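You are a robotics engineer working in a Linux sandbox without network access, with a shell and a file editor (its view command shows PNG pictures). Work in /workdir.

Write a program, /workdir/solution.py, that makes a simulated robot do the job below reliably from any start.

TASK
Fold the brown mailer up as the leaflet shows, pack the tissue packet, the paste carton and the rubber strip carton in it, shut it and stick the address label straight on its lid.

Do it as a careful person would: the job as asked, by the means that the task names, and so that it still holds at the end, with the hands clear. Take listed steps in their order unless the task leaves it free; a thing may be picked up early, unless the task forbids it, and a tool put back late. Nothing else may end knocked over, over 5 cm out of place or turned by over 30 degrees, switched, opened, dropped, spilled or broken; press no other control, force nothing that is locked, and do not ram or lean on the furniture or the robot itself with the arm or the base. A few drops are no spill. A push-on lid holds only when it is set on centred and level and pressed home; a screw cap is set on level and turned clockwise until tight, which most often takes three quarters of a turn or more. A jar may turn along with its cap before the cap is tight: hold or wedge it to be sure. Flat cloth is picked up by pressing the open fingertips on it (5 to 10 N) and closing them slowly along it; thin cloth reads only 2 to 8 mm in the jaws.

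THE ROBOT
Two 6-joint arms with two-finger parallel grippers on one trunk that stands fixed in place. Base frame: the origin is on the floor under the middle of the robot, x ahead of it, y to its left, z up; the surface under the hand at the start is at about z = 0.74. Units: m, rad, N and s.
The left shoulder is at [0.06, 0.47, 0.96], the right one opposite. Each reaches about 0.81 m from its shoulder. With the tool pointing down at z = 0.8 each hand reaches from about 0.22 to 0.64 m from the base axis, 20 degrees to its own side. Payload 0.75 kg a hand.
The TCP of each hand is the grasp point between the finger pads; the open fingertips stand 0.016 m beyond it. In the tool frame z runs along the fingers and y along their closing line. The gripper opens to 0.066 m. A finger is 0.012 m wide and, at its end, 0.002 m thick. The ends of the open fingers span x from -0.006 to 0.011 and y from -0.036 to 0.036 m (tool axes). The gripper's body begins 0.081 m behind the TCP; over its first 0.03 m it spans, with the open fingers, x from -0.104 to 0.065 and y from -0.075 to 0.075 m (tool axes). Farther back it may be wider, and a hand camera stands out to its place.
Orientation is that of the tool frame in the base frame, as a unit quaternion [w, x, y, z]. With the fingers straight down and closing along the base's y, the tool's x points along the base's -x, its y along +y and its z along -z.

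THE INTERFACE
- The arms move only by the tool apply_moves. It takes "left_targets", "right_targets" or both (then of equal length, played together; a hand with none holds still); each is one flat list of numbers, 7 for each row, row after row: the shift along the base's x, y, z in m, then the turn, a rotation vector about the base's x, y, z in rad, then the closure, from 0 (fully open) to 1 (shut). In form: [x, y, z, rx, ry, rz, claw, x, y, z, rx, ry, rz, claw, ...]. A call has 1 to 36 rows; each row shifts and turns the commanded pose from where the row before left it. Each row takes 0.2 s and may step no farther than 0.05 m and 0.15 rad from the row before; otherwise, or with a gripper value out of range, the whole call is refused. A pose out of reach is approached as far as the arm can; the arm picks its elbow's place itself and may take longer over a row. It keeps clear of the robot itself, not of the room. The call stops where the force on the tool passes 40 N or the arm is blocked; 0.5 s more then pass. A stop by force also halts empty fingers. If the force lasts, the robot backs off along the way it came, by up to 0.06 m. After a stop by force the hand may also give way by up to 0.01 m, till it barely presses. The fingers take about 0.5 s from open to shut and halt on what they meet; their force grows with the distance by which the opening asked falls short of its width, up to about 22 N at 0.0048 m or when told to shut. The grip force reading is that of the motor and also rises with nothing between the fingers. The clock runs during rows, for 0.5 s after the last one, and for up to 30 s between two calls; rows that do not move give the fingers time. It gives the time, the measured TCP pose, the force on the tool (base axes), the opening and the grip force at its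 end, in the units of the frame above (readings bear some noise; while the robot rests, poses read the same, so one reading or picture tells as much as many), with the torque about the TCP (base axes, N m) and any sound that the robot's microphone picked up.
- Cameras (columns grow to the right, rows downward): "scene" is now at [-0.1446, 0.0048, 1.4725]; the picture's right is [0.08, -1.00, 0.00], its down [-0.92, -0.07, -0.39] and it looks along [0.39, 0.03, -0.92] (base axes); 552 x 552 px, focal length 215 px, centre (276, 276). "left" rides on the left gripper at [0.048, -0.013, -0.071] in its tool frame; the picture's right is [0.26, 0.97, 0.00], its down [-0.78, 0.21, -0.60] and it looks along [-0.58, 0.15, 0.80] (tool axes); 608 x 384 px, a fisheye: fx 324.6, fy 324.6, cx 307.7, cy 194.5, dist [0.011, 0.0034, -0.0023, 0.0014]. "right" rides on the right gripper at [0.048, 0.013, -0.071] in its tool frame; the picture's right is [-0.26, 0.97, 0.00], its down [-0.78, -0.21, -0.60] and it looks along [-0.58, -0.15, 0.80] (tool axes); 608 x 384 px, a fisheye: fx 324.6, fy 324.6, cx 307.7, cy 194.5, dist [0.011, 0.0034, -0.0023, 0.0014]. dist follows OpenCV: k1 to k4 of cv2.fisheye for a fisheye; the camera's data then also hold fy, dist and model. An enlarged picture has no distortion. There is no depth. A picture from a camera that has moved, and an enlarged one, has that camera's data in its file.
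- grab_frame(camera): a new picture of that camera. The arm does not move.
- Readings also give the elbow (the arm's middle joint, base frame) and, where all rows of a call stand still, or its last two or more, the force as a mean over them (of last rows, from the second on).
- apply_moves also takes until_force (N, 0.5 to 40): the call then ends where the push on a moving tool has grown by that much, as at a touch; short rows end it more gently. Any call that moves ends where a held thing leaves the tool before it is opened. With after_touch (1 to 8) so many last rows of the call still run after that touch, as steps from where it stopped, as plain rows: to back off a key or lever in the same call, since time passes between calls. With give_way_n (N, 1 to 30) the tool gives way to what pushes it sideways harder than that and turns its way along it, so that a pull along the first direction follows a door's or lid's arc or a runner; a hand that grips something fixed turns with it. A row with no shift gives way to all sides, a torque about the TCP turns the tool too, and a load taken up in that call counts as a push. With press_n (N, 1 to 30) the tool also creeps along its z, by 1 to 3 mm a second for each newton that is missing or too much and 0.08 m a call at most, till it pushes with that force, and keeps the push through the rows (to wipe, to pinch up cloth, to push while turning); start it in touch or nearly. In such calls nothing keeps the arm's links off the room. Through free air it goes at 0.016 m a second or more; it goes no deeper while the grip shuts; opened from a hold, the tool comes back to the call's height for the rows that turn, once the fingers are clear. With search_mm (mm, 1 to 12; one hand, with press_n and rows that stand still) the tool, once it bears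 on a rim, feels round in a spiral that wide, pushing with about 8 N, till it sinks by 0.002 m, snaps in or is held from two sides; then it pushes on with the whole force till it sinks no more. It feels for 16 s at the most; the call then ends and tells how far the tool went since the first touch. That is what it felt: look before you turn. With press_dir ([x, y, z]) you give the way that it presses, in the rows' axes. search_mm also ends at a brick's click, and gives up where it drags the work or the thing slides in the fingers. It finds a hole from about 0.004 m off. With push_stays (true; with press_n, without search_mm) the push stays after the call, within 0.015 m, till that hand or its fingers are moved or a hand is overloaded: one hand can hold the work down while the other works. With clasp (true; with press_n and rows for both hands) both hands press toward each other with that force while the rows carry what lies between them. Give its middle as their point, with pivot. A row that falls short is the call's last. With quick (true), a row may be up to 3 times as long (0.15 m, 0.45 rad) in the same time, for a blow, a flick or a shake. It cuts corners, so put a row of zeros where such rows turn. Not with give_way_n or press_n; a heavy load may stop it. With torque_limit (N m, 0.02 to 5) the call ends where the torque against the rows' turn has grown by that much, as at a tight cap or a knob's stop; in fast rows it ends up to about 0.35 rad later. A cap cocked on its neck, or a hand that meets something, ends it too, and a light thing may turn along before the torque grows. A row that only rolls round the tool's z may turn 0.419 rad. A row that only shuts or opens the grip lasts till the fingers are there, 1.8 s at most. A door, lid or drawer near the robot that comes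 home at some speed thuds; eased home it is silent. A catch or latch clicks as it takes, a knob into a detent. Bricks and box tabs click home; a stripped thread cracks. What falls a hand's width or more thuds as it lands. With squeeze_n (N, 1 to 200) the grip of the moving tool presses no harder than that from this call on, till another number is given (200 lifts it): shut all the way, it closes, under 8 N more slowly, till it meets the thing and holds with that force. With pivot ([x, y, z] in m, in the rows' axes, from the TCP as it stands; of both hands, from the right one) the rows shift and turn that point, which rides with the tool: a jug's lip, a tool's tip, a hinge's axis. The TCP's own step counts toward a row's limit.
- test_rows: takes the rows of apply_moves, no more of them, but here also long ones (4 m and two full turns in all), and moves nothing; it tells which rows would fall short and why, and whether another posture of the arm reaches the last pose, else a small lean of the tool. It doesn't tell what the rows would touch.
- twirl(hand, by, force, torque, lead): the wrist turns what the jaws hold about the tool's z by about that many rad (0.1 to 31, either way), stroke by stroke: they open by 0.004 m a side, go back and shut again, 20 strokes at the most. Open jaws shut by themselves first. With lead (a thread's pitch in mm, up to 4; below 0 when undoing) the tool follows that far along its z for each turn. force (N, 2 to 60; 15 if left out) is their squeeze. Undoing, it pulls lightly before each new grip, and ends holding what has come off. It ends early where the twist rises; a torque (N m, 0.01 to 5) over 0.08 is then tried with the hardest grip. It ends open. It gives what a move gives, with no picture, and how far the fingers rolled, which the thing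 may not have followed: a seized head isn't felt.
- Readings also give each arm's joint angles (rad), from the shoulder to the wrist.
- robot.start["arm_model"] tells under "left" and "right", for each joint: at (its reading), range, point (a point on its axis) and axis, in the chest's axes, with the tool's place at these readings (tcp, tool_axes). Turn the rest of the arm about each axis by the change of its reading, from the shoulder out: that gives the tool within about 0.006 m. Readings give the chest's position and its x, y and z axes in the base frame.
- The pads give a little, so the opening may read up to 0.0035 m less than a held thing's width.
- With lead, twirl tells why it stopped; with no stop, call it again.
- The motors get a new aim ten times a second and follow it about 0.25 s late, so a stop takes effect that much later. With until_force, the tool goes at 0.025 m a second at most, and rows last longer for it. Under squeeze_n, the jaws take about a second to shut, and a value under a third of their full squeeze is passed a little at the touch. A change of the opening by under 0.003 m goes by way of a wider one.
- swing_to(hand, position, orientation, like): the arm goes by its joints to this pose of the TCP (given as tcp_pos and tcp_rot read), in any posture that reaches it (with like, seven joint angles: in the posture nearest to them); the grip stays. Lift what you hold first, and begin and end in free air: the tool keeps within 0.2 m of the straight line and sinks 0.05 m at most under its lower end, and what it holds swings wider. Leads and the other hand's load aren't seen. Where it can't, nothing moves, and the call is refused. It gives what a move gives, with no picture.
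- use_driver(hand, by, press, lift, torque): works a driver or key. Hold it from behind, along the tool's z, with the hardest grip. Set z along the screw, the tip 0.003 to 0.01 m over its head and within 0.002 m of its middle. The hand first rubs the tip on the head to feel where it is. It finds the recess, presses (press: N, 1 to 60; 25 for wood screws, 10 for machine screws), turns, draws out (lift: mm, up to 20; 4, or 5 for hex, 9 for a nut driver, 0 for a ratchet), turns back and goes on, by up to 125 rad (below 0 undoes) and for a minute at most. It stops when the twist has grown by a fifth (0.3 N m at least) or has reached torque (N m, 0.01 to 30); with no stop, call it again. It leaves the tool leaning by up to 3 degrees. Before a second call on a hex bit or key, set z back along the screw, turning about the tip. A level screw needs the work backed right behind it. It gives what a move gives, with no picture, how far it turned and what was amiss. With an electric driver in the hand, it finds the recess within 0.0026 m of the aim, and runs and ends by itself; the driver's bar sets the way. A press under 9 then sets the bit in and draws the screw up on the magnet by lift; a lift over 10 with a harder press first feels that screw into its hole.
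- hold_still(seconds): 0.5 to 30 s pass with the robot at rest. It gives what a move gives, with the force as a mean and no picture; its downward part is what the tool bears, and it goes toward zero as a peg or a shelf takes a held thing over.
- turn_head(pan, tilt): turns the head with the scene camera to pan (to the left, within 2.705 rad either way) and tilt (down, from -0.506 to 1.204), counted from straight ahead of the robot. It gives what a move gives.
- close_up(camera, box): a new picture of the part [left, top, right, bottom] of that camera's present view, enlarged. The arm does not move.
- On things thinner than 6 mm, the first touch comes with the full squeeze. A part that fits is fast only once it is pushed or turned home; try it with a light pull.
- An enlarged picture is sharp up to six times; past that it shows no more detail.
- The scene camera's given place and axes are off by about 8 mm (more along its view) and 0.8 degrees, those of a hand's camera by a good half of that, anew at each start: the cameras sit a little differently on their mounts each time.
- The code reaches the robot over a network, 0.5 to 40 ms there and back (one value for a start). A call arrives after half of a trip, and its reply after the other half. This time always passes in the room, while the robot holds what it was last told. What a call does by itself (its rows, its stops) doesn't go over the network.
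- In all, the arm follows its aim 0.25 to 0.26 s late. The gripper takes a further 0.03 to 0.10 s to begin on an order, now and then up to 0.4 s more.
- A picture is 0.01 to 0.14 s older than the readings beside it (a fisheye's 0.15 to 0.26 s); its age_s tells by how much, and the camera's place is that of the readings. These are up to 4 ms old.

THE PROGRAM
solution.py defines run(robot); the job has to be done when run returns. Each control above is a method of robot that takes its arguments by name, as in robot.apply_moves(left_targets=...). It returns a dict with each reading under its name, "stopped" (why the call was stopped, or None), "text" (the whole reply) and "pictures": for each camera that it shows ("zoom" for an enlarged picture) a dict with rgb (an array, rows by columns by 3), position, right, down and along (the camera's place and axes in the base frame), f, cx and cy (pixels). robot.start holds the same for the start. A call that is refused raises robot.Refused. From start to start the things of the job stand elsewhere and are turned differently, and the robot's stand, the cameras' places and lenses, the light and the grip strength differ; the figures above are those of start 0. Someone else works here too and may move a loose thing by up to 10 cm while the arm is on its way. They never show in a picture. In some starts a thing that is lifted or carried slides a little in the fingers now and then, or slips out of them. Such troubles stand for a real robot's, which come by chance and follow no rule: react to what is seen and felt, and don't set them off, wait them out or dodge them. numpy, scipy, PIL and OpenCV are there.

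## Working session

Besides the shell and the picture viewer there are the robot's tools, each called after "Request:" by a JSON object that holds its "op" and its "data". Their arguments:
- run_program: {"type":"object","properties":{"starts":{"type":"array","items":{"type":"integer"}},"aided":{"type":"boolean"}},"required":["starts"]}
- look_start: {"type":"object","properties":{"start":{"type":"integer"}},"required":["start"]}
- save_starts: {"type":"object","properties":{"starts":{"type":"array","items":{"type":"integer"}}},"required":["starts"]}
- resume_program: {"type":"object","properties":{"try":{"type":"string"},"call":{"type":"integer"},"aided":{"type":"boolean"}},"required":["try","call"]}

Start 0 reads:
t: 0.0
left_tcp_pos: [0.3182, 0.3166, 1.0309]
left_tcp_rot: [-0.003, 0.001, 1.0, 0.003]
left_wrist_force: [-0.3, -0.6, 0.6]
left_moment: [0.0, 0.01, 0.0]
left_width: 0.0663
left_gripper_force: 0.1
left_joint angles: [0.536, -0.183, 0.0, 1.871, -0.002, 1.461, 0.534]
left_elbow: [0.064, 0.4687, 1.2645]
right_tcp_pos: [0.351, -0.0432, 0.9585]
right_tcp_rot: [-0.004, -0.001, 1.0, -0.006]
right_wrist_force: [-0.9, -0.6, -0.8]
right_moment: [0.04, 0.02, -0.01]
right_width: 0.0659
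right_gripper_force: 0.1
right_joint angles: [0.972, 0.606, 0.0, 1.014, 0.0, 1.538, 0.97]
right_elbow: [0.1843, -0.2879, 1.174]
chest position: [-0.0002, -0.0002, 0.9598]
chest axes: [[1.0, 0.0, 0.0], [0.0, 1.0, 0.0], [0.0, 0.0, 1.0]]
head pan, tilt: [0.077, 1.166]
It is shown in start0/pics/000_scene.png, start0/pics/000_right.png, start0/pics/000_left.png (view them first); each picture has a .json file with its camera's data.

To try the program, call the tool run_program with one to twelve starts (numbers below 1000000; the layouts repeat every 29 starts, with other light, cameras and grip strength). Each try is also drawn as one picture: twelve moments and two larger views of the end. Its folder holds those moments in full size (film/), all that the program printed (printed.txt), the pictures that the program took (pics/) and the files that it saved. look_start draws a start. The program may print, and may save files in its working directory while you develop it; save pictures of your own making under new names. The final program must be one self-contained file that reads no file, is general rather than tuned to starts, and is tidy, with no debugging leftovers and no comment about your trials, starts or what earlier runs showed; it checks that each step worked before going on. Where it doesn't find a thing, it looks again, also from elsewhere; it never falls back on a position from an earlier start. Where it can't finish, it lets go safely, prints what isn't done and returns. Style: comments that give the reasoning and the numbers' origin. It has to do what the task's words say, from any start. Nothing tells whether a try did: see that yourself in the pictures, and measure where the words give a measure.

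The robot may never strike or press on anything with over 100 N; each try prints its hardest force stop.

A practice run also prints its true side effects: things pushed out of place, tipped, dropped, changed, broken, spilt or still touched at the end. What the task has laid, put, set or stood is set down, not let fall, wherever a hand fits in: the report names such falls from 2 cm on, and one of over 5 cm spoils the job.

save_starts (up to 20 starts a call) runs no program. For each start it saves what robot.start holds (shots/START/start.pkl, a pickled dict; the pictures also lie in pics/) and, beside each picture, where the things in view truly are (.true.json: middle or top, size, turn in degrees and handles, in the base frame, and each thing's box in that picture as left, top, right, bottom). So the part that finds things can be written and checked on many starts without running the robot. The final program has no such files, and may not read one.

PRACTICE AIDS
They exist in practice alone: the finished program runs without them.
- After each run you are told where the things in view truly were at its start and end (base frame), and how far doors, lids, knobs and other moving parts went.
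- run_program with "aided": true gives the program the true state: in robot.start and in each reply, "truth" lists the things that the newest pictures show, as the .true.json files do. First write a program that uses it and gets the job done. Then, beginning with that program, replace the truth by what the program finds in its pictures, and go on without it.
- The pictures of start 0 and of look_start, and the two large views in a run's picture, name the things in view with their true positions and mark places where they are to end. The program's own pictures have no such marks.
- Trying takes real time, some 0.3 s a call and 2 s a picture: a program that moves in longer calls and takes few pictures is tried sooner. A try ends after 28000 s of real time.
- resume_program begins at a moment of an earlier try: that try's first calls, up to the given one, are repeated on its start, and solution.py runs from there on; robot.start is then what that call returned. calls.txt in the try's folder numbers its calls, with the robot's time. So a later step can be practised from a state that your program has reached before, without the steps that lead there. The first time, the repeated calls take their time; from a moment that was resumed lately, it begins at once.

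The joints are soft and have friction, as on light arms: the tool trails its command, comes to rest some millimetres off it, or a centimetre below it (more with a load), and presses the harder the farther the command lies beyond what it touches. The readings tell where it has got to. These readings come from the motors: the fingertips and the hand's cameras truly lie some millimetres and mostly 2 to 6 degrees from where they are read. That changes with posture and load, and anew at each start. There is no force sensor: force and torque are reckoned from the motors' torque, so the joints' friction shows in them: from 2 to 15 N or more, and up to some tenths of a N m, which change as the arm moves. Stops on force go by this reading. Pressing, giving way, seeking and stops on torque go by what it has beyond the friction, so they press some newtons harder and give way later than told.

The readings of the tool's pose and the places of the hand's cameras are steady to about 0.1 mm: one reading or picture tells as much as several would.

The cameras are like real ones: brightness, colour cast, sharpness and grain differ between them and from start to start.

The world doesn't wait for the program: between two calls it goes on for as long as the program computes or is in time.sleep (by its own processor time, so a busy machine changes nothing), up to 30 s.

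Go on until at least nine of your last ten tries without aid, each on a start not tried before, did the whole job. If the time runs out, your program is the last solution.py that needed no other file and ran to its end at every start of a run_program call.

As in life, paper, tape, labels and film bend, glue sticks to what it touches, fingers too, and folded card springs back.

```bash
cd /workdir; ls -laR . | head -50; nproc; free -g; python3 -c "import cv2, numpy, scipy; print(cv2.__version__, numpy.__version__, scipy.__version__)"; cat start0/pics/*.json
```

```text
.:
total 16
drwxr-xr-x  4 agent agent 4096 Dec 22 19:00 .
drwxr-xr-x 22 root  root  4096 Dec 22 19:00 ..
drwxr-xr-x  2 agent agent 4096 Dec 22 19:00 pics
drwxr-xr-x  3 agent agent 4096 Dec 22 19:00 start0

./pics:
total 8
drwxr-xr-x 2 agent agent 4096 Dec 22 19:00 .
drwxr-xr-x 4 agent agent 4096 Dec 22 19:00 ..

./start0:
total 12
drwxr-xr-x 3 agent agent 4096 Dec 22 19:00 .
drwxr-xr-x 4 agent agent 4096 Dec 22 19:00 ..
drwxr-xr-x 2 agent agent 4096 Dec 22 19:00 pics

./start0/pics:
total 1052
drwxr-xr-x 2 agent agent   4096 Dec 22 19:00 .
drwxr-xr-x 3 agent agent   4096 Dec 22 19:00 ..
-rw-r--r-- 1 agent agent    272 Jan  1  1970 000_left.json
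-rw-r--r-- 1 agent agent 326838 Jan  1  1970 000_left.png
-rw-r--r-- 1 agent agent    275 Jan  1  1970 000_right.json
-rw-r--r-- 1 agent agent 316924 Jan  1  1970 000_right.png
-rw-r--r-- 1 agent agent    195 Jan  1  1970 000_scene.json
-rw-r--r-- 1 agent agent 409495 Jan  1  1970 000_scene.png
2
               total        used        free      shared  buff/cache   available
Mem:               3           0           3           0           0           3
Swap:              0           0           0
4.12.0 2.3.5 1.16.1
{"position": [0.2712, 0.3042, 1.103], "right": [-0.2536, 0.9673, 0.0077], "down": [0.7802, 0.1998, 0.5927], "along": [0.5718, 0.1563, -0.8054], "f": 324.6, "cx": 307.7, "cy": 194.5, "fy": 324.6, "dist": [0.011, 0.0034, -0.0023, 0.0014], "model": "fisheye", "age_s": 0.175}{"position": [0.3038, -0.029, 1.0299], "right": [0.2545, 0.9669, -0.0137], "down": [0.7817, -0.1973, 0.5916], "along": [0.5694, -0.1612, -0.8061], "f": 324.6, "cx": 307.7, "cy": 194.5, "fy": 324.6, "dist": [0.011, 0.0034, -0.0023, 0.0014], "model": "fisheye", "age_s": 0.214}{"position": [-0.1446, 0.0048, 1.4725], "right": [0.0762, -0.9971, 0.0], "down": [-0.9162, -0.07, -0.3945], "along": [0.3933, 0.03, -0.9189], "f": 215.1, "cx": 276.0, "cy": 276.0, "age_s": 0.029}
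```

View /workdir/start0/pics/000_scene.png

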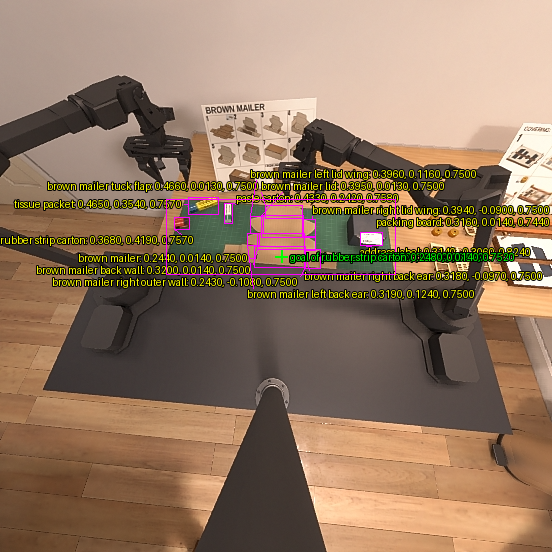

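View /workdir/start0/pics/000_right.png

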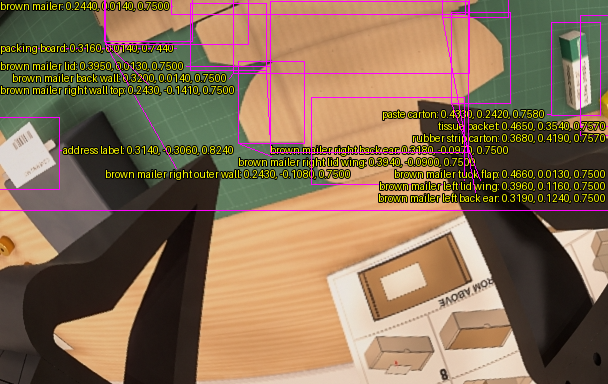

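View /workdir/start0/pics/000_left.png

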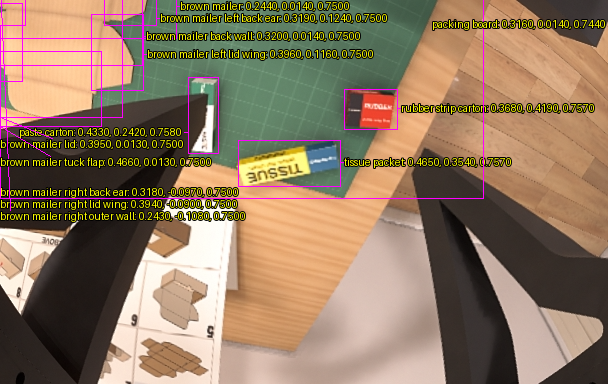

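Request:
{"op": "save_starts", "data": {"starts": [0,1,2,3,4,5,6,7,8,9,10,11,12,13,14,15,16,17,18,19]}}

```text
shots/0: start.pkl, pics/000_scene.true.json, pics/000_right.true.json, pics/000_left.true.json
shots/1: start.pkl, pics/000_scene.true.json, pics/000_right.true.json, pics/000_left.true.json
shots/2: start.pkl, pics/000_scene.true.json, pics/000_right.true.json, pics/000_left.true.json
shots/3: start.pkl, pics/000_scene.true.json, pics/000_right.true.json, pics/000_left.true.json
shots/4: start.pkl, pics/000_scene.true.json, pics/000_right.true.json, pics/000_left.true.json
shots/5: start.pkl, pics/000_scene.true.json, pics/000_right.true.json, pics/000_left.true.json
shots/6: start.pkl, pics/000_scene.true.json, pics/000_right.true.json, pics/000_left.true.json
shots/7: start.pkl, pics/000_scene.true.json, pics/000_right.true.json, pics/000_left.true.json
shots/8: start.pkl, pics/000_scene.true.json, pics/000_right.true.json, pics/000_left.true.json
shots/9: start.pkl, pics/000_scene.true.json, pics/000_right.true.json, pics/000_left.true.json
shots/10: start.pkl, pics/000_scene.true.json, pics/000_right.true.json, pics/000_left.true.json
shots/11: start.pkl, pics/000_scene.true.json, pics/000_right.true.json, pics/000_left.true.json
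shots/12: start.pkl, pics/000_scene.true.json, pics/000_right.true.json, pics/000_left.true.json
shots/13: start.pkl, pics/000_scene.true.json, pics/000_right.true.json, pics/000_left.true.json
shots/14: start.pkl, pics/000_scene.true.json, pics/000_right.true.json, pics/000_left.true.json
shots/15: start.pkl, pics/000_scene.true.json, pics/000_right.true.json, pics/000_left.true.json
shots/16: start.pkl, pics/000_scene.true.json, pics/000_right.true.json, pics/000_left.true.json
shots/17: start.pkl, pics/000_scene.true.json, pics/000_right.true.json, pics/000_left.true.json
shots/18: start.pkl, pics/000_scene.true.json, pics/000_right.true.json, pics/000_left.true.json
shots/19: start.pkl, pics/000_scene.true.json, pics/000_right.true.json, pics/000_left.true.json
```

Request:
{"op": "save_starts", "data": {"starts": [20,21,22,23,24,25,26,27,28]}}

```text
shots/20: start.pkl, pics/000_scene.true.json, pics/000_right.true.json, pics/000_left.true.json
shots/21: start.pkl, pics/000_scene.true.json, pics/000_right.true.json, pics/000_left.true.json
shots/22: start.pkl, pics/000_scene.true.json, pics/000_right.true.json, pics/000_left.true.json
shots/23: start.pkl, pics/000_scene.true.json, pics/000_right.true.json, pics/000_left.true.json
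shots/24: start.pkl, pics/000_scene.true.json, pics/000_right.true.json, pics/000_left.true.json
shots/25: start.pkl, pics/000_scene.true.json, pics/000_right.true.json, pics/000_left.true.json
shots/26: start.pkl, pics/000_scene.true.json, pics/000_right.true.json, pics/000_left.true.json
shots/27: start.pkl, pics/000_scene.true.json, pics/000_right.true.json, pics/000_left.true.json
shots/28: start.pkl, pics/000_scene.true.json, pics/000_right.true.json, pics/000_left.true.json
```

```bash
cd /workdir; ls shots/0 shots/0/pics; python3 -c "
import json,pickle
d=json.load(open('shots/0/pics/000_scene.true.json'))
print(type(d))
for x in (d if isinstance(d,list) else d.items()): print(x)
s=pickle.load(open('shots/0/start.pkl','rb'))
for k,v in s.items():
    if k!='pictures': print(k,':',v)
print(s['pictures']['scene'].keys(), s['pictures']['left'].keys())
"
```

```text
shots/0:
pics
start.pkl

shots/0/pics:
000_left.json
000_left.png
000_left.true.json
000_right.json
000_right.png
000_right.true.json
000_scene.json
000_scene.png
000_scene.true.json
<class 'dict'>
('time_s', 0.0)
('things', [{'name': 'brown mailer', 'centre': [0.244, 0.014, 0.75], 'size': [0.186, 0.095, 0.003], 'yaw': -90.0, 'tilt': 0, 'foot_top_z': [0.749, 0.752], 'box': [254, 246, 305, 267]}, {'name': 'tissue packet', 'centre': [0.465, 0.354, 0.757], 'size': [0.12, 0.03, 0.016], 'yaw': -59.0, 'tilt': 0, 'foot_top_z': [0.749, 0.765], 'box': [188, 197, 218, 214]}, {'name': 'brown mailer inside', 'top': [0.248, 0.014, 0.752], 'size': [0.142, 0.068], 'yaw': -90.0}, {'name': 'paste carton', 'centre': [0.433, 0.242, 0.758], 'size': [0.084, 0.026, 0.018], 'yaw': 9.0, 'tilt': 0, 'foot_top_z': [0.749, 0.767], 'box': [224, 203, 232, 223]}, {'name': 'rubber strip carton', 'centre': [0.368, 0.419, 0.757], 'size':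 [0.052, 0.04, 0.016], 'yaw': 106.0, 'tilt': 0, 'foot_top_z': [0.749, 0.765], 'box': [174, 217, 189, 229]}, {'name': 'address label', 'centre': [0.314, -0.306, 0.824], 'size': [0.076, 0.045, 0.0], 'yaw': -90.0, 'tilt': 0, 'foot_top_z': [0.824, 0.825], 'box': [360, 232, 382, 245]}, {'name': 'brown mailer back wall', 'centre': [0.32, 0.014, 0.75], 'moves': 'turns', 'axis': [-0.01, -1.0, 0.0], 'pivot': [0.291, 0.014, 0.75], 'now': -0.0, 'shut_open': [90.0, 0.0], 'box': [257, 233, 304, 249]}, {'name': 'brown mailer right back ear', 'centre': [0.318, -0.097, 0.75], 'handles': [[0.314, -0.112, 0.75]], 'moves': 'turns', 'axis': [-1.0, 0.01, 0.0], 'pivot': [0.32, -0.076, 0.75], 'now': 0.0, 'shut_open': [90.0, 0.0], 'box': [304, 237, 315, 250]}, {'name': 'brown mailer right lid wing', 'centre': [0.394, -0.09, 0.75], 'handles': [[0.403, -0.11, 0.75]], 'moves': 'turns', 'axis': [-1.0, 0.01, 0.0], 'pivot': [0.393, -0.069, 0.75], 'now': 0.0, 'shut_open': [90.0, 0.0], 'box': [302, 219, 315, 236]}, {'name': 'brown mailer lid', 'centre': [0.395, 0.013, 0.75], 'moves': 'turns', 'axis': [-0.01, -1.0, 0.0], 'pivot': [0.349, 0.013, 0.75], 'now': -0.0, 'shut_open': [90.0, 0.0], 'box': [261, 215, 303, 237]}, {'name': 'packing board', 'centre': [0.316, 0.014, 0.744], 'size': [0.86, 0.36, 0.009], 'yaw': -90.0, 'tilt': 0, 'foot_top_z': [0.74, 0.749], 'box': [166, 199, 395, 274]}, {'name': 'brown mailer right outer wall', 'centre': [0.243, -0.108, 0.75], 'moves': 'turns', 'axis': [-1.0, 0.01, 0.0], 'pivot': [0.243, -0.079, 0.75], 'now': 0.0, 'shut_open': [90.0, 0.0], 'box': [304, 249, 320, 268]}, {'name': 'brown mailer tuck flap', 'centre': [0.466, 0.013, 0.75], 'handles': [[0.484, 0.012, 0.75]], 'moves': 'turns', 'axis': [-0.01, -1.0, 0.0], 'pivot': [0.441, 0.013, 0.75], 'now': -0.0, 'shut_open':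 [90.0, 0.0], 'box': [265, 205, 302, 218]}, {'name': 'brown mailer right wall top', 'centre': [0.243, -0.141, 0.75], 'moves': 'turns', 'axis': [-1.0, 0.01, 0.0], 'pivot': [0.243, -0.137, 0.75], 'now': -0.0, 'shut_open': [90.0, 0.0]}, {'name': 'brown mailer left lid wing', 'centre': [0.396, 0.116, 0.75], 'handles': [[0.405, 0.136, 0.75]], 'moves': 'turns', 'axis': [1.0, -0.01, 0.0], 'pivot': [0.394, 0.095, 0.75], 'now': 0.0, 'shut_open': [90.0, 0.0], 'box': [250, 216, 263, 233]}, {'name': 'brown mailer left back ear', 'centre': [0.319, 0.124, 0.75], 'handles': [[0.316, 0.139, 0.75]], 'moves': 'turns', 'axis': [1.0, -0.01, 0.0], 'pivot': [0.322, 0.103, 0.75], 'now': 0.0, 'shut_open': [90.0, 0.0], 'box': [247, 233, 259, 245]}])
stopped : None
text : t: 0.0
left_tcp_pos: [0.3182, 0.3166, 1.0309]
left_tcp_rot: [-0.003, 0.001, 1.0, 0.003]
left_wrist_force: [-0.3, -0.6, 0.6]
left_moment: [0.0, 0.01, 0.0]
left_width: 0.0663
left_gripper_force: 0.1
left_joint angles: [0.536, -0.183, 0.0, 1.871, -0.002, 1.461, 0.534]
left_elbow: [0.064, 0.4687, 1.2645]
right_tcp_pos: [0.351, -0.0432, 0.9585]
right_tcp_rot: [-0.004, -0.001, 1.0, -0.006]
right_wrist_force: [-0.9, -0.6, -0.8]
right_moment: [0.04, 0.02, -0.01]
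right_width: 0.0659
right_gripper_force: 0.1
right_joint angles: [0.972, 0.606, 0.0, 1.014, 0.0, 1.538, 0.97]
right_elbow: [0.1843, -0.2879, 1.174]
chest position: [-0.0002, -0.0002, 0.9598]
chest axes: [[1.0, 0.0, 0.0], [0.0, 1.0, 0.0], [0.0, 0.0, 1.0]]
head pan, tilt: [0.077, 1.166]
t : 0.0
left_tcp_pos : [0.3182, 0.3166, 1.0309]
left_tcp_rot : [-0.003, 0.001, 1.0, 0.003]
left_wrist_force : [-0.3, -0.6, 0.6]
left_moment : [0.0, 0.01, 0.0]
left_width : 0.0663
left_gripper_force : 0.1
left_joint angles : [0.536, -0.183, 0.0, 1.871, -0.002, 1.461, 0.534]
left_elbow : [0.064, 0.4687, 1.2645]
right_tcp_pos : [0.351, -0.0432, 0.9585]
right_tcp_rot : [-0.004, -0.001, 1.0, -0.006]
right_wrist_force : [-0.9, -0.6, -0.8]
right_moment : [0.04, 0.02, -0.01]
right_width : 0.0659
right_gripper_force : 0.1
right_joint angles : [0.972, 0.606, 0.0, 1.014, 0.0, 1.538, 0.97]
right_elbow : [0.1843, -0.2879, 1.174]
chest position : [-0.0002, -0.0002, 0.9598]
chest axes : [[1.0, 0.0, 0.0], [0.0, 1.0, 0.0], [0.0, 0.0, 1.0]]
head pan, tilt : [0.077, 1.166]
arm_model : {'left': {'at': [0.53634, -0.18256, 0.0, 1.87099, -0.00122, 1.46102, 0.53355], 'range': [[-3.05433, 3.05433], [-1.81514, 1.22173], [0.0, 0.0], [0.03491, 3.10669], [-3.05433, 3.05433], [-1.8326, 2.19911], [-3.05433, 3.05433]], 'point': [[0.06, 0.47, -0.048], [0.06, 0.47, 0.0], [0.06, 0.47, 0.0], [0.0635, 0.4679, 0.3058], [0.2342, 0.3664, 0.2823], [0.3196, 0.3156, 0.2706], [0.319, 0.3162, 0.1659]], 'axis': [[0.0, 0.0, -1.0], [0.5111, 0.8595, 0.0], [0.0, 0.0, 0.0], [0.5111, 0.8595, 0.0], [-0.8536, 0.5075, 0.1174], [0.5112, 0.8595, 0.0012], [0.0062, -0.0051, 1.0]], 'slides': [False, False, False, False, False, False, False], 'tcp': [0.3184, 0.3167, 0.0709], 'tool_axes': [[-1.0, 0.0022, 0.0055], [0.0022, 1.0, 0.0051], [-0.0054, 0.0051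, -1.0]]}, 'right': {'at': [0.9725, 0.60598, 0.0, 1.01351, 0.0, 1.53764, 0.96988], 'range': [[-3.05433, 3.05433], [-1.81514, 1.22173], [0.0, 0.0], [0.03491, 3.10669], [-3.05433, 3.05433], [-1.8326, 2.19911], [-3.05433, 3.05433]], 'point': [[0.06, -0.47, -0.0481], [0.06, -0.47, 0.0], [0.06, -0.47, 0.0], [0.1838, -0.2884, 0.2127], [0.2963, -0.1233, 0.203], [0.3526, -0.0408, 0.1981], [0.3517, -0.0421, 0.0934]], 'axis': [[0.0, 0.0, 1.0], [-0.8263, 0.5633, 0.0], [0.0, 0.0, 0.0], [-0.8263, 0.5633, 0.0], [0.5626, 0.8253, -0.0486], [-0.8263, 0.5633, 0.0], [-0.0087, -0.0128, -0.9999]], 'slides': [False, False, False, False, False, False, False], 'tcp': [0.3509, -0.0433, -0.0016], 'tool_axes': [[-1.0, -0.0017, 0.008], [-0.0018, 0.9999, -0.0128], [-0.0079, -0.0128, -0.9999]]}}
dict_keys(['position', 'right', 'down', 'along', 'f', 'cx', 'cy', 'age_s', 'rgb']) dict_keys(['position', 'right', 'down', 'along', 'f', 'cx', 'cy', 'fy', 'dist', 'model', 'age_s', 'rgb'])
```

View /workdir/shots/0/pics/000_scene.png

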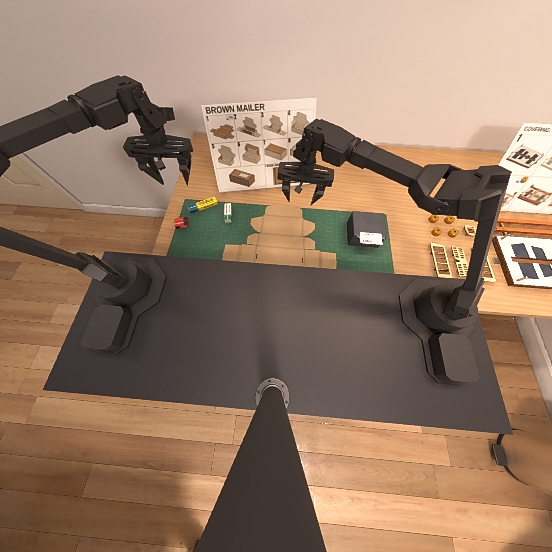

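```bash
cd /workdir; cat > /tmp/sum.py <<'E'
import json,pickle,glob
for s in range(29):
    T={}
    for c in ['scene','left','right']:
        for t in json.load(open(f'shots/{s}/pics/000_{c}.true.json'))['things']:
            T[t['name']]=t
    st=pickle.load(open(f'shots/{s}/start.pkl','rb'))
    print(s, 'L',st['left_tcp_pos'],'R',st['right_tcp_pos'],'chest',st['chest position'], st['head pan, tilt'], st['pictures']['scene']['position'])
    for n,t in T.items():
        if 'moves' not in t: print('    ',n,t.get('centre',t.get('top')),t['size'],t['yaw'],t.get('tilt'),t.get('foot_top_z'))
E
python3 /tmp/sum.py | head -150
```

```text
0 L [0.3182, 0.3166, 1.0309] R [0.351, -0.0432, 0.9585] chest [-0.0002, -0.0002, 0.9598] [0.077, 1.166] [-0.1446  0.0048  1.4725]
     brown mailer [0.244, 0.014, 0.75] [0.186, 0.095, 0.003] -90.0 0 [0.749, 0.752]
     tissue packet [0.465, 0.354, 0.757] [0.12, 0.03, 0.016] -59.0 0 [0.749, 0.765]
     brown mailer inside [0.248, 0.014, 0.752] [0.142, 0.068] -90.0 None None
     paste carton [0.433, 0.242, 0.758] [0.084, 0.026, 0.018] 9.0 0 [0.749, 0.767]
     rubber strip carton [0.368, 0.419, 0.757] [0.052, 0.04, 0.016] 106.0 0 [0.749, 0.765]
     address label [0.314, -0.306, 0.824] [0.076, 0.045, 0.0] -90.0 0 [0.824, 0.825]
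     packing board [0.316, 0.014, 0.744] [0.86, 0.36, 0.009] -90.0 0 [0.74, 0.749]
1 L [0.3721, 0.192, 1.0291] R [0.3169, -0.1589, 1.0893] chest [0.0002, 0.0001, 0.9601] [-0.157, 1.166] [-0.1452 -0.0098  1.4726]
     brown mailer [0.341, -0.078, 0.75] [0.186, 0.095, 0.003] -89.0 0 [0.749, 0.752]
     tissue packet [0.436, 0.253, 0.757] [0.12, 0.03, 0.016] 22.0 0 [0.749, 0.765]
     brown mailer inside [0.345, -0.078, 0.752] [0.142, 0.068] -89.0 None None
     paste carton [0.464, 0.117, 0.758] [0.084, 0.026, 0.018] -34.0 0 [0.749, 0.767]
     rubber strip carton [0.56, 0.254, 0.757] [0.052, 0.04, 0.016] 76.0 0 [0.749, 0.765]
     address label [0.416, -0.397, 0.824] [0.076, 0.045, 0.0] -89.0 0 [0.824, 0.825]
2 L [0.4386, 0.3509, 0.9956] R [0.3495, -0.0542, 0.958] chest [-0.0001, 0.0001, 0.9601] [0.007, 0.962] [-1.290e-01  5.000e-04  1.487e+00]
     brown mailer [0.398, -0.025, 0.75] [0.186, 0.095, 0.003] -90.0 0 [0.749, 0.752]
     tissue packet [0.637, 0.312, 0.757] [0.12, 0.03, 0.016] 42.0 0 [0.749, 0.765]
     brown mailer inside [0.402, -0.025, 0.752] [0.142, 0.068] -90.0 None None
     paste carton [0.532, 0.34, 0.758] [0.084, 0.026, 0.018] 124.0 0 [0.749, 0.767]
     rubber strip carton [0.403, 0.332, 0.757] [0.052, 0.04, 0.016] -1.0 0 [0.749, 0.765]
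     address label [0.47, -0.345, 0.824] [0.076, 0.045, 0.0] -90.0 0 [0.824, 0.825]
     packing board [0.47, -0.025, 0.744] [0.86, 0.36, 0.009] -90.0 0 [0.74, 0.749]
3 L [0.4448, 0.316, 1.0153] R [0.2896, -0.0136, 1.0352] chest [0.0002, 0.0001, 0.96] [0.187, 0.82] [-0.1217  0.0161  1.4986]
     brown mailer [0.348, 0.025, 0.75] [0.186, 0.095, 0.003] -90.0 0 [0.749, 0.752]
     tissue packet [0.453, 0.263, 0.757] [0.12, 0.03, 0.016] 4.0 0 [0.749, 0.765]
     brown mailer inside [0.352, 0.025, 0.752] [0.142, 0.068] -90.0 None None
     paste carton [0.427, 0.388, 0.758] [0.084, 0.026, 0.018] 147.0 0 [0.749, 0.767]
     rubber strip carton [0.322, 0.302, 0.757] [0.052, 0.04, 0.016] 105.0 0 [0.749, 0.765]
     address label [0.421, -0.295, 0.824] [0.076, 0.045, 0.0] -90.0 0 [0.824, 0.825]
     packing board [0.42, 0.025, 0.744] [0.86, 0.36, 0.009] -90.0 0 [0.74, 0.749]
4 L [0.3703, 0.1938, 1.0179] R [0.2638, -0.1202, 1.0674] chest [0.0002, -0.0, 0.96] [-0.129, 1.047] [-0.1357 -0.0093  1.4805]
     brown mailer [0.34, -0.071, 0.75] [0.186, 0.095, 0.003] -91.0 0 [0.749, 0.752]
     tissue packet [0.54, 0.251, 0.757] [0.12, 0.03, 0.016] 44.0 0 [0.749, 0.765]
     brown mailer inside [0.344, -0.071, 0.752] [0.142, 0.068] -91.0 None None
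     paste carton [0.507, 0.145, 0.758] [0.084, 0.026, 0.018] -14.0 0 [0.749, 0.767]
     rubber strip carton [0.318, 0.311, 0.757] [0.052, 0.04, 0.016] 48.0 0 [0.749, 0.765]
     address label [0.407, -0.392, 0.824] [0.076, 0.045, 0.0] -91.0 0 [0.824, 0.825]
5 L [0.3662, 0.2011, 1.0399] R [0.3383, -0.1049, 0.9924] chest [0.0001, 0.0, 0.96] [-0.113, 0.99] [-0.1314 -0.0086  1.4847]
     brown mailer [0.337, -0.053, 0.75] [0.186, 0.095, 0.003] -90.0 0 [0.749, 0.752]
     tissue packet [0.355, 0.3, 0.757] [0.12, 0.03, 0.016] -66.0 0 [0.749, 0.765]
     brown mailer inside [0.341, -0.053, 0.752] [0.142, 0.068] -90.0 None None
     paste carton [0.332, 0.21, 0.758] [0.084, 0.026, 0.018] 1.0 0 [0.749, 0.767]
     rubber strip carton [0.561, 0.298, 0.757] [0.052, 0.04, 0.016] -103.0 0 [0.749, 0.765]
     address label [0.41, -0.373, 0.824] [0.076, 0.045, 0.0] -90.0 0 [0.824, 0.825]
     packing board [0.409, -0.053, 0.744] [0.86, 0.36, 0.009] -90.0 0 [0.74, 0.749]
6 L [0.3841, 0.2801, 1.0477] R [0.332, -0.1234, 1.0466] chest [0.0, -0.0001, 0.9599] [0.099, 1.011] [-0.1327  0.0074  1.4832]
     brown mailer [0.385, -0.028, 0.75] [0.186, 0.095, 0.003] -91.0 0 [0.749, 0.752]
     tissue packet [0.545, 0.183, 0.757] [0.12, 0.03, 0.016] 180.0 0 [0.749, 0.765]
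     brown mailer inside [0.389, -0.028, 0.752] [0.142, 0.068] -91.0 None None
     paste carton [0.354, 0.278, 0.758] [0.084, 0.026, 0.018] 120.0 0 [0.749, 0.767]
     rubber strip carton [0.39, 0.364, 0.757] [0.052, 0.04, 0.016] -22.0 0 [0.749, 0.765]
     address label [0.453, -0.349, 0.824] [0.076, 0.045, 0.0] -91.0 0 [0.824, 0.825]
     packing board [0.457, -0.029, 0.744] [0.86, 0.36, 0.009] -91.0 0 [0.74, 0.749]
7 L [0.3815, 0.3008, 1.0595] R [0.3457, -0.077, 1.0347] chest [-0.0, -0.0001, 0.96] [0.077, 0.929] [-0.1263  0.0062  1.4887]
     brown mailer [0.282, -0.014, 0.75] [0.186, 0.095, 0.003] -90.0 0 [0.749, 0.752]
     tissue packet [0.442, 0.23, 0.757] [0.12, 0.03, 0.016] -15.0 0 [0.749, 0.765]
     brown mailer inside [0.286, -0.014, 0.752] [0.142, 0.068] -90.0 None None
     paste carton [0.376, 0.364, 0.758] [0.084, 0.026, 0.018] 138.0 0 [0.749, 0.767]
     rubber strip carton [0.34, 0.25, 0.757] [0.052, 0.04, 0.016] 94.0 0 [0.749, 0.765]
     address label [0.353, -0.334, 0.824] [0.076, 0.045, 0.0] -90.0 0 [0.824, 0.825]
     packing board [0.354, -0.014, 0.744] [0.86, 0.36, 0.009] -90.0 0 [0.74, 0.749]
8 L [0.3981, 0.3391, 1.0853] R [0.2805, -0.0738, 0.9605] chest [-0.0001, -0.0001, 0.96] [0.065, 0.962] [-0.1292  0.005   1.4868]
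     brown mailer [0.386, 0.007, 0.75] [0.186, 0.095, 0.003] -90.0 0 [0.749, 0.752]
     tissue packet [0.566, 0.284, 0.757] [0.12, 0.03, 0.016] 43.0 0 [0.749, 0.765]
     brown mailer inside [0.39, 0.007, 0.752] [0.142, 0.068] -90.0 None None
     paste carton [0.362, 0.39, 0.758] [0.084, 0.026, 0.018] -48.0 0 [0.749, 0.767]
     rubber strip carton [0.32, 0.261, 0.757] [0.052, 0.04, 0.016] 66.0 0 [0.749, 0.765]
     address label [0.46, -0.313, 0.824] [0.076, 0.045, 0.0] -90.0 0 [0.824, 0.825]
     packing board [0.458, 0.007, 0.744] [0.86, 0.36, 0.009] -90.0 0 [0.74, 0.749]
9 L [0.3872, 0.2787, 1.073] R [0.2756, -0.0904, 1.0727] chest [0.0001, -0.0001, 0.96] [0.086, 0.99] [-0.1312  0.0066  1.4847]
     brown mailer [0.398, -0.025, 0.75] [0.186, 0.095, 0.003] -90.0 0 [0.749, 0.752]
     tissue packet [0.606, 0.363, 0.757] [0.12, 0.03, 0.016] 77.0 0 [0.749, 0.765]
     brown mailer inside [0.402, -0.025, 0.752] [0.142, 0.068] -90.0 None None
     paste carton [0.418, 0.252, 0.758] [0.084, 0.026, 0.018] -56.0 0 [0.749, 0.767]
     rubber strip carton [0.303, 0.256, 0.757] [0.052, 0.04, 0.016] -172.0 0 [0.749, 0.765]
     address label [0.47, -0.345, 0.824] [0.076, 0.045, 0.0] -90.0 0 [0.824, 0.825]
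10 L [0.3725, 0.3723, 1.0005] R [0.2899, -0.0077, 1.0475] chest [-0.0, -0.0002, 0.9601] [0.106, 1.08] [-0.1379  0.0074  1.4782]
     brown mailer [0.34, 0.085, 0.75] [0.186, 0.095, 0.003] -90.0 0 [0.749, 0.752]
     tissue packet [0.499, 0.337, 0.757] [0.12, 0.03, 0.016] 123.0 0 [0.749, 0.765]
     brown mailer inside [0.344, 0.085, 0.752] [0.142, 0.068] -90.0 None None
     paste carton [0.306, 0.474, 0.758] [0.084, 0.026, 0.018] 6.0 0 [0.749, 0.767]
     rubber strip carton [0.41, 0.38, 0.757] [0.052, 0.04, 0.016] 12.0 0 [0.749, 0.765]
     address label [0.41, -0.235, 0.824] [0.076, 0.045, 0.0] -90.0 0 [0.824, 0.825]
11 L [0.3371, 0.2483, 1.0359] R [0.3516, -0.0422, 0.9975] chest [-0.0001, 0.0002, 0.9599] [0.094, 0.86] [-0.1229  0.0079  1.4951]
     brown mailer [0.383, 0.026, 0.75] [0.186, 0.095, 0.003] -89.0 0 [0.749, 0.752]
     tissue packet [0.542, 0.45, 0.757] [0.12, 0.03, 0.016] -112.0 0 [0.749, 0.765]
     brown mailer inside [0.387, 0.026, 0.752] [0.142, 0.068] -89.0 None None
     paste carton [0.579, 0.311, 0.758] [0.084, 0.026, 0.018] -102.0 0 [0.749, 0.767]
     rubber strip carton [0.383, 0.425, 0.757] [0.052, 0.04, 0.016] 90.0 0 [0.749, 0.765]
     address label [0.458, -0.293, 0.824] [0.076, 0.045, 0.0] -89.0 0 [0.824, 0.825]
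     packing board [0.455, 0.027, 0.744] [0.86, 0.36, 0.009] -89.0 0 [0.74, 0.749]
12 L [0.3494, 0.2316, 1.0687] R [0.2847, -0.0562, 1.035] chest [-0.0001, 0.0001, 0.9599] [0.056, 0.782] [-0.1182  0.0049  1.5019]
     brown mailer [0.398, -0.025, 0.75] [0.186, 0.095, 0.003] -90.0 0 [0.749, 0.752]
     tissue packet [0.578, 0.297, 0.757] [0.12, 0.03, 0.016] 11.0 0 [0.749, 0.765]
     brown mailer inside [0.402, -0.025, 0.752] [0.142, 0.068] -90.0 None None
     paste carton [0.448, 0.395, 0.758] [0.084, 0.026, 0.018] 84.0 0 [0.749, 0.767]
     rubber strip carton [0.537, 0.204, 0.757] [0.052, 0.04, 0.016] 20.0 0 [0.749, 0.765]
     address label [0.471, -0.345, 0.824] [0.076, 0.045, 0.0] -90.0 0 [0.824, 0.825]
13 L [0.3124, 0.1684, 1.0495] R [0.3421, -0.0919, 1.0292] chest [0.0001, -0.0001, 0.9599] [0.126, 0.813] [-0.12    0.0111  1.4988]
     brown mailer [0.341, -0.026, 0.75] [0.186, 0.095, 0.003] -90.0 0 [0.749, 0.752]
     tissue packet [0.413, 0.273, 0.757] [0.12, 0.03, 0.016] 120.0 0 [0.749, 0.765]
     brown mailer inside [0.345, -0.026, 0.752] [0.142, 0.068] -90.0 None None
     paste carton [0.302, 0.379, 0.758] [0.084, 0.026, 0.018] -155.0 0 [0.749, 0.767]
     rubber strip carton [0.531, 0.151, 0.757] [0.052, 0.04, 0.016] -98.0 0 [0.749, 0.765]
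     address label [0.411, -0.346, 0.824] [0.076, 0.045, 0.0] -90.0 0 [0.824, 0.825]
     packing board [0.413, -0.026, 0.744] [0.86, 0.36, 0.009] -90.0 0 [0.74, 0.749]
14 L [0.3257, 0.1392, 1.0108] R [0.3279, -0.1334, 0.9882] chest [-0.0001, 0.0001, 0.9599] [-0.007, 0.73] [-1.1540e-01 -7.0000e-04  1.5066e+00]
     brown mailer [0.391, -0.117, 0.75] [0.186, 0.095, 0.003] -90.0 0 [0.749, 0.752]
     tissue packet [0.559, 0.278, 0.757] [0.12, 0.03, 0.016] 71.0 0 [0.749, 0.765]
     brown mailer inside [0.395, -0.117, 0.752] [0.142, 0.068] -90.0 None None
     paste carton [0.428, 0.303, 0.758] [0.084, 0.026, 0.018] -174.0 0 [0.749, 0.767]
     rubber strip carton [0.442, 0.24, 0.757] [0.052, 0.04, 0.016] 36.0 0 [0.749, 0.765]
     address label [0.461, -0.437, 0.824] [0.076, 0.045, 0.0] -90.0 0 [0.824, 0.825]
     packing board [0.463, -0.117, 0.744] [0.86, 0.36, 0.009] -90.0 0 [0.74, 0.749]
15 L [0.3303, 0.1279, 1.0468] R [0.2604, -0.1272, 1.0726] chest [-0.0001, 0.0002, 0.9602] [-0.089, 0.853] [-0.1224 -0.0076  1.4957]
     brown mailer [0.386, -0.11, 0.75] [0.186, 0.095, 0.003] -90.0 0 [0.749, 0.752]
     tissue packet [0.576, 0.213, 0.757] [0.12, 0.03, 0.016] 97.0 0 [0.749, 0.765]
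     brown mailer inside [0.39, -0.11, 0.752] [0.142, 0.068] -90.0 None None
     paste carton [0.32, 0.13, 0.758] [0.084, 0.026, 0.018] -178.0 0 [0.749, 0.767]
     rubber strip carton [0.414, 0.203, 0.757] [0.052, 0.04, 0.016] -75.0 0 [0.749, 0.765]
     address label [0.461, -0.43, 0.824] [0.076, 0.045, 0.0] -90.0 0 [0.824, 0.825]
16 L [0.3339, 0.1179, 1.0103] R [0.3269, -0.1365, 1.0462] chest [0.0, 0.0001, 0.96] [-0.108, 0.949] [-0.1286 -0.0084  1.4879]
     brown mailer [0.383, -0.099, 0.75] [0.186, 0.095, 0.003] -90.0 0 [0.749, 0.752]
     tissue packet [0.603, 0.106, 0.757] [0.12, 0.03, 0.016] 106.0 0 [0.749, 0.765]
     brown mailer inside [0.387, -0.099, 0.752] [0.142, 0.068] -90.0 None None
     paste carton [0.572, 0.222, 0.758] [0.084, 0.026, 0.018] 50.0 0 [0.749, 0.767]
     rubber strip carton [0.315, 0.228, 0.757] [0.052, 0.04, 0.016] -164.0 0 [0.749, 0.765]
     address label [0.457, -0.419, 0.824] [0.076, 0.045, 0.0] -90.0 0 [0.824, 0.825]
17 L [0.3552, 0.2216, 1.0398] R [0.271, -0.1021, 1.0779] chest [-0.0001, 0.0, 0.9602] [-0.087, 1.1] [-0.1393 -0.0059  1.4769]
     brown mailer [0.289, -0.071, 0.75] [0.186, 0.095, 0.003] -90.0 0 [0.749, 0.752]
     tissue packet [0.496, 0.247, 0.757] [0.12, 0.03, 0.016] -124.0 0 [0.749, 0.765]
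     brown mailer inside [0.293, -0.071, 0.752] [0.142, 0.068] -90.0 None None
     paste carton [0.34, 0.324, 0.758] [0.084, 0.026, 0.018] -169.0 0 [0.749, 0.767]
     rubber strip carton [0.286, 0.207, 0.757] [0.052, 0.04, 0.016] -138.0 0 [0.749, 0.765]
     address label [0.363, -0.391, 0.824] [0.076, 0.045, 0.0] -90.0 0 [0.824, 0.825]
     packing board [0.361, -0.071, 0.744] [0.86, 0.36, 0.009] -90.0 0 [0.74, 0.749]
18 L [0.3404, 0.2436, 1.002] R [0.2862, -0.0496, 1.0877] chest [0.0, -0.0001, 0.96] [0.103, 0.904] [-0.1257  0.0085  1.4914]
     brown mailer [0.298, 0.025, 0.75] [0.186, 0.095, 0.003] -90.0 0 [0.749, 0.752]
     tissue packet [0.362, 0.434, 0.757] [0.12, 0.03, 0.016] 128.0 0 [0.749, 0.765]
     brown mailer inside [0.302, 0.025, 0.752] [0.142, 0.068] -90.0 None None
     paste carton [0.486, 0.202, 0.758] [0.084, 0.026, 0.018] 145.0 0 [0.749, 0.767]
     rubber strip carton [0.403, 0.21, 0.757] [0.052, 0.04, 0.016] -101.0 0 [0.749, 0.765]
     address label [0.37, -0.295, 0.824] [0.076, 0.045, 0.0] -90.0 0 [0.824, 0.825]
     packing board [0.37, 0.025, 0.744] [0.86, 0.36, 0.009] -90.0 0 [0.74, 0.749]
19 L [0.3497, 0.23, 1.0798] R [0.3271, -0.1357, 1.0025] chest [0.0001, -0.0, 0.9598] [-0.042, 0.892] [-0.1245 -0.0034  1.4925]
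     brown mailer [0.337, -0.043, 0.75] [0.186, 0.095, 0.003] -89.0 0 [0.749, 0.752]
     tissue packet [0.477, 0.376, 0.757] [0.12, 0.03, 0.016] -168.0 0 [0.749, 0.765]
     brown mailer inside [0.341, -0.043, 0.752] [0.142, 0.068] -89.0 None None
     paste carton [0.328, 0.265, 0.758] [0.084, 0.026, 0.018] -174.0 0 [0.749, 0.767]Exception ignored on flushing sys.stdout:
BrokenPipeError: [Errno 32] Broken pipe
```

```bash
cd /workdir; cat > solution.py <<'E'
import numpy as np
def run(robot):
    r=robot.apply_moves(right_targets=[0,-0.04,0.01,0,0,0,0]*5)
    print(r['text'])
    r=robot.close_up(camera='scene',box=[195,92,325,200])
    print(r['text'], r['pictures']['zoom']['rgb'].shape)
    for b in ([200,105,265,150],[255,100,320,145],[205,135,270,195],[255,130,320,190],[215,195,345,280],[335,200,400,260],[165,185,245,245]):
        r=robot.close_up(camera='scene',box=b)
E
```

```text
(no output)
```

Request:
{"op": "run_program", "data": {"starts": [0], "aided": true}}

```text
start 0: the program ran to its end; ended at 2 s after 9 calls; force stops 0; side effects: none; picture: runs/003_start0/film.png
truly, at the start (base frame, m): brown mailer middle [0.244, 0.014, 0.75], turned -90.0 degrees; tissue packet middle [0.465, 0.354, 0.757], turned -59.0 degrees; brown mailer inside top [0.248, 0.014, 0.752], turned -90.0 degrees; paste carton middle [0.433, 0.242, 0.758], turned 9.0 degrees; rubber strip carton middle [0.368, 0.419, 0.757], turned 106.0 degrees; address label middle [0.314, -0.306, 0.824], turned -90.0 degrees; brown mailer back wall middle [0.32, 0.014, 0.75], turned to -0.0 degrees (shut 90.0, open 0.0); brown mailer right back ear middle [0.318, -0.097, 0.75], turned to 0.0 degrees (shut 90.0, open 0.0); brown mailer right lid wing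 middle [0.394, -0.09, 0.75], turned to 0.0 degrees (shut 90.0, open 0.0); brown mailer lid middle [0.395, 0.013, 0.75], turned to -0.0 degrees (shut 90.0, open 0.0); packing board middle [0.316, 0.014, 0.744], turned -90.0 degrees; brown mailer right outer wall middle [0.243, -0.108, 0.75], turned to 0.0 degrees (shut 90.0, open 0.0); brown mailer tuck flap middle [0.466, 0.013, 0.75], turned to -0.0 degrees (shut 90.0, open 0.0); brown mailer right wall top middle [0.243, -0.141, 0.75], turned to -0.0 degrees (shut 90.0, open 0.0); brown mailer left lid wing middle [0.396, 0.116, 0.75], turned to 0.0 degrees (shut 90.0, open 0.0); brown mailer left back ear middle [0.319, 0.124, 0.75], turned to 0.0 degrees (shut 90.0, open 0.0)
truly, at the end (base frame, m): brown mailer middle [0.244, 0.014, 0.75], turned -90.0 degrees; tissue packet middle [0.465, 0.354, 0.757], turned -59.0 degrees; brown mailer inside top [0.248, 0.014, 0.752], turned -90.0 degrees; paste carton middle [0.433, 0.242, 0.758], turned 9.0 degrees; rubber strip carton middle [0.368, 0.419, 0.757], turned 106.0 degrees; address label middle [0.314, -0.306, 0.824], turned -90.0 degrees; label feeder middle [0.375, -0.307, 0.786], turned -90.0 degrees; brown mailer right inner wall middle [0.242, -0.172, 0.75], turned to -0.0 degrees (shut 90.0, open 0.0); brown mailer right back ear middle [0.318, -0.097, 0.75], turned to 0.0 degrees (shut 90.0, open 0.0); brown mailer right wall top middle [0.243, -0.141, 0.75], turned to -0.0 degrees (shut 90.0, open 0.0); brown mailer right lid wing middle [0.394, -0.09, 0.75], turned to 0.0 degrees (shut 90.0, open 0.0); brown mailer right outer wall middle [0.243, -0.108, 0.75], turned to 0.0 degrees (shut 90.0, open 0.0); brown mailer left inner wall middle [0.245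, 0.2, 0.75], turned to -0.0 degrees (shut 90.0, open 0.0); brown mailer left wall top middle [0.245, 0.169, 0.75], turned to -0.0 degrees (shut 90.0, open 0.0); brown mailer left back ear middle [0.319, 0.124, 0.75], turned to 0.0 degrees (shut 90.0, open 0.0); brown mailer left outer wall middle [0.245, 0.137, 0.75], turned to 0.0 degrees (shut 90.0, open 0.0)
truly, parts that move: brown mailer back wall turns from 90 (shut) to 0 (open) degrees: -0 at the start, -0 to -0 on the way, -0 at the end; brown mailer right back ear turns from 90 (shut) to 0 (open) degrees: 0 at the start, 0 to 0 on the way, 0 at the end; brown mailer right lid wing turns from 90 (shut) to 0 (open) degrees: 0 at the start, 0 to 0 on the way, 0 at the end; brown mailer lid turns from 90 (shut) to 0 (open) degrees: -0 at the start, -0 to -0 on the way, -0 at the end; brown mailer right outer wall turns from 90 (shut) to 0 (open) degrees: 0 at the start, 0 to 0 on the way, 0 at the end; brown mailer tuck flap turns from 90 (shut) to 0 (open) degrees: -0 at the start, -0 to -0 on the way, -0 at the end; brown mailer right wall top turns from 90 (shut) to 0 (open) degrees: -0 at the start, -0 to -0 on the way, -0 at the end; brown mailer left lid wing turns from 90 (shut) to 0 (open) degrees: 0 at the start, 0 to 0 on the way, 0 at the end
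t: 1.6
left_tcp_pos: [0.3185, 0.3168, 1.031]
left_tcp_rot: [-0.003, 0.001, 1.0, 0.003]
left_wrist_force: [-2.8, 0.9, -3.4]
left_moment: [-0.11, -0.33, 0.02]
left_width: 0.0663
left_gripper_force: 0.0
left_joint angles: [0.536, -0.183, 0.0, 1.871, -0.002, 1.461, 0.532]
left_elbow: [0.064, 0.4687, 1.2645]
right_tcp_pos: [0.3547, -0.2412, 1.0073]
right_tcp_rot: [-0.008, -0.001, 1.0, -0.007]
right_wrist_force: [12.3, 11.7, 2.9]
right_moment: [-0.05, -0.05, -0.03]
right_width: 0.0659
right_gripper_force: 0.1
right_joint angles: [0.661, 0.073, 0.0, 1.658, -0.002, 1.433, 0.66]
right_elbow: [0.1227, -0.4211, 1.2565]
right joints allow a turn about the tool's z of: [2.269, -3.665]
chest position: [-0.0002, -0.0002, 0.9598]
chest axes: [[1.0, 0.0, 0.0], [0.0, 1.0, 0.0], [0.0, 0.0, 1.0]]
head pan, tilt: [0.077, 1.166]
4.25 times; it has an f, cx and cy of its own (552, 552, 3)
```

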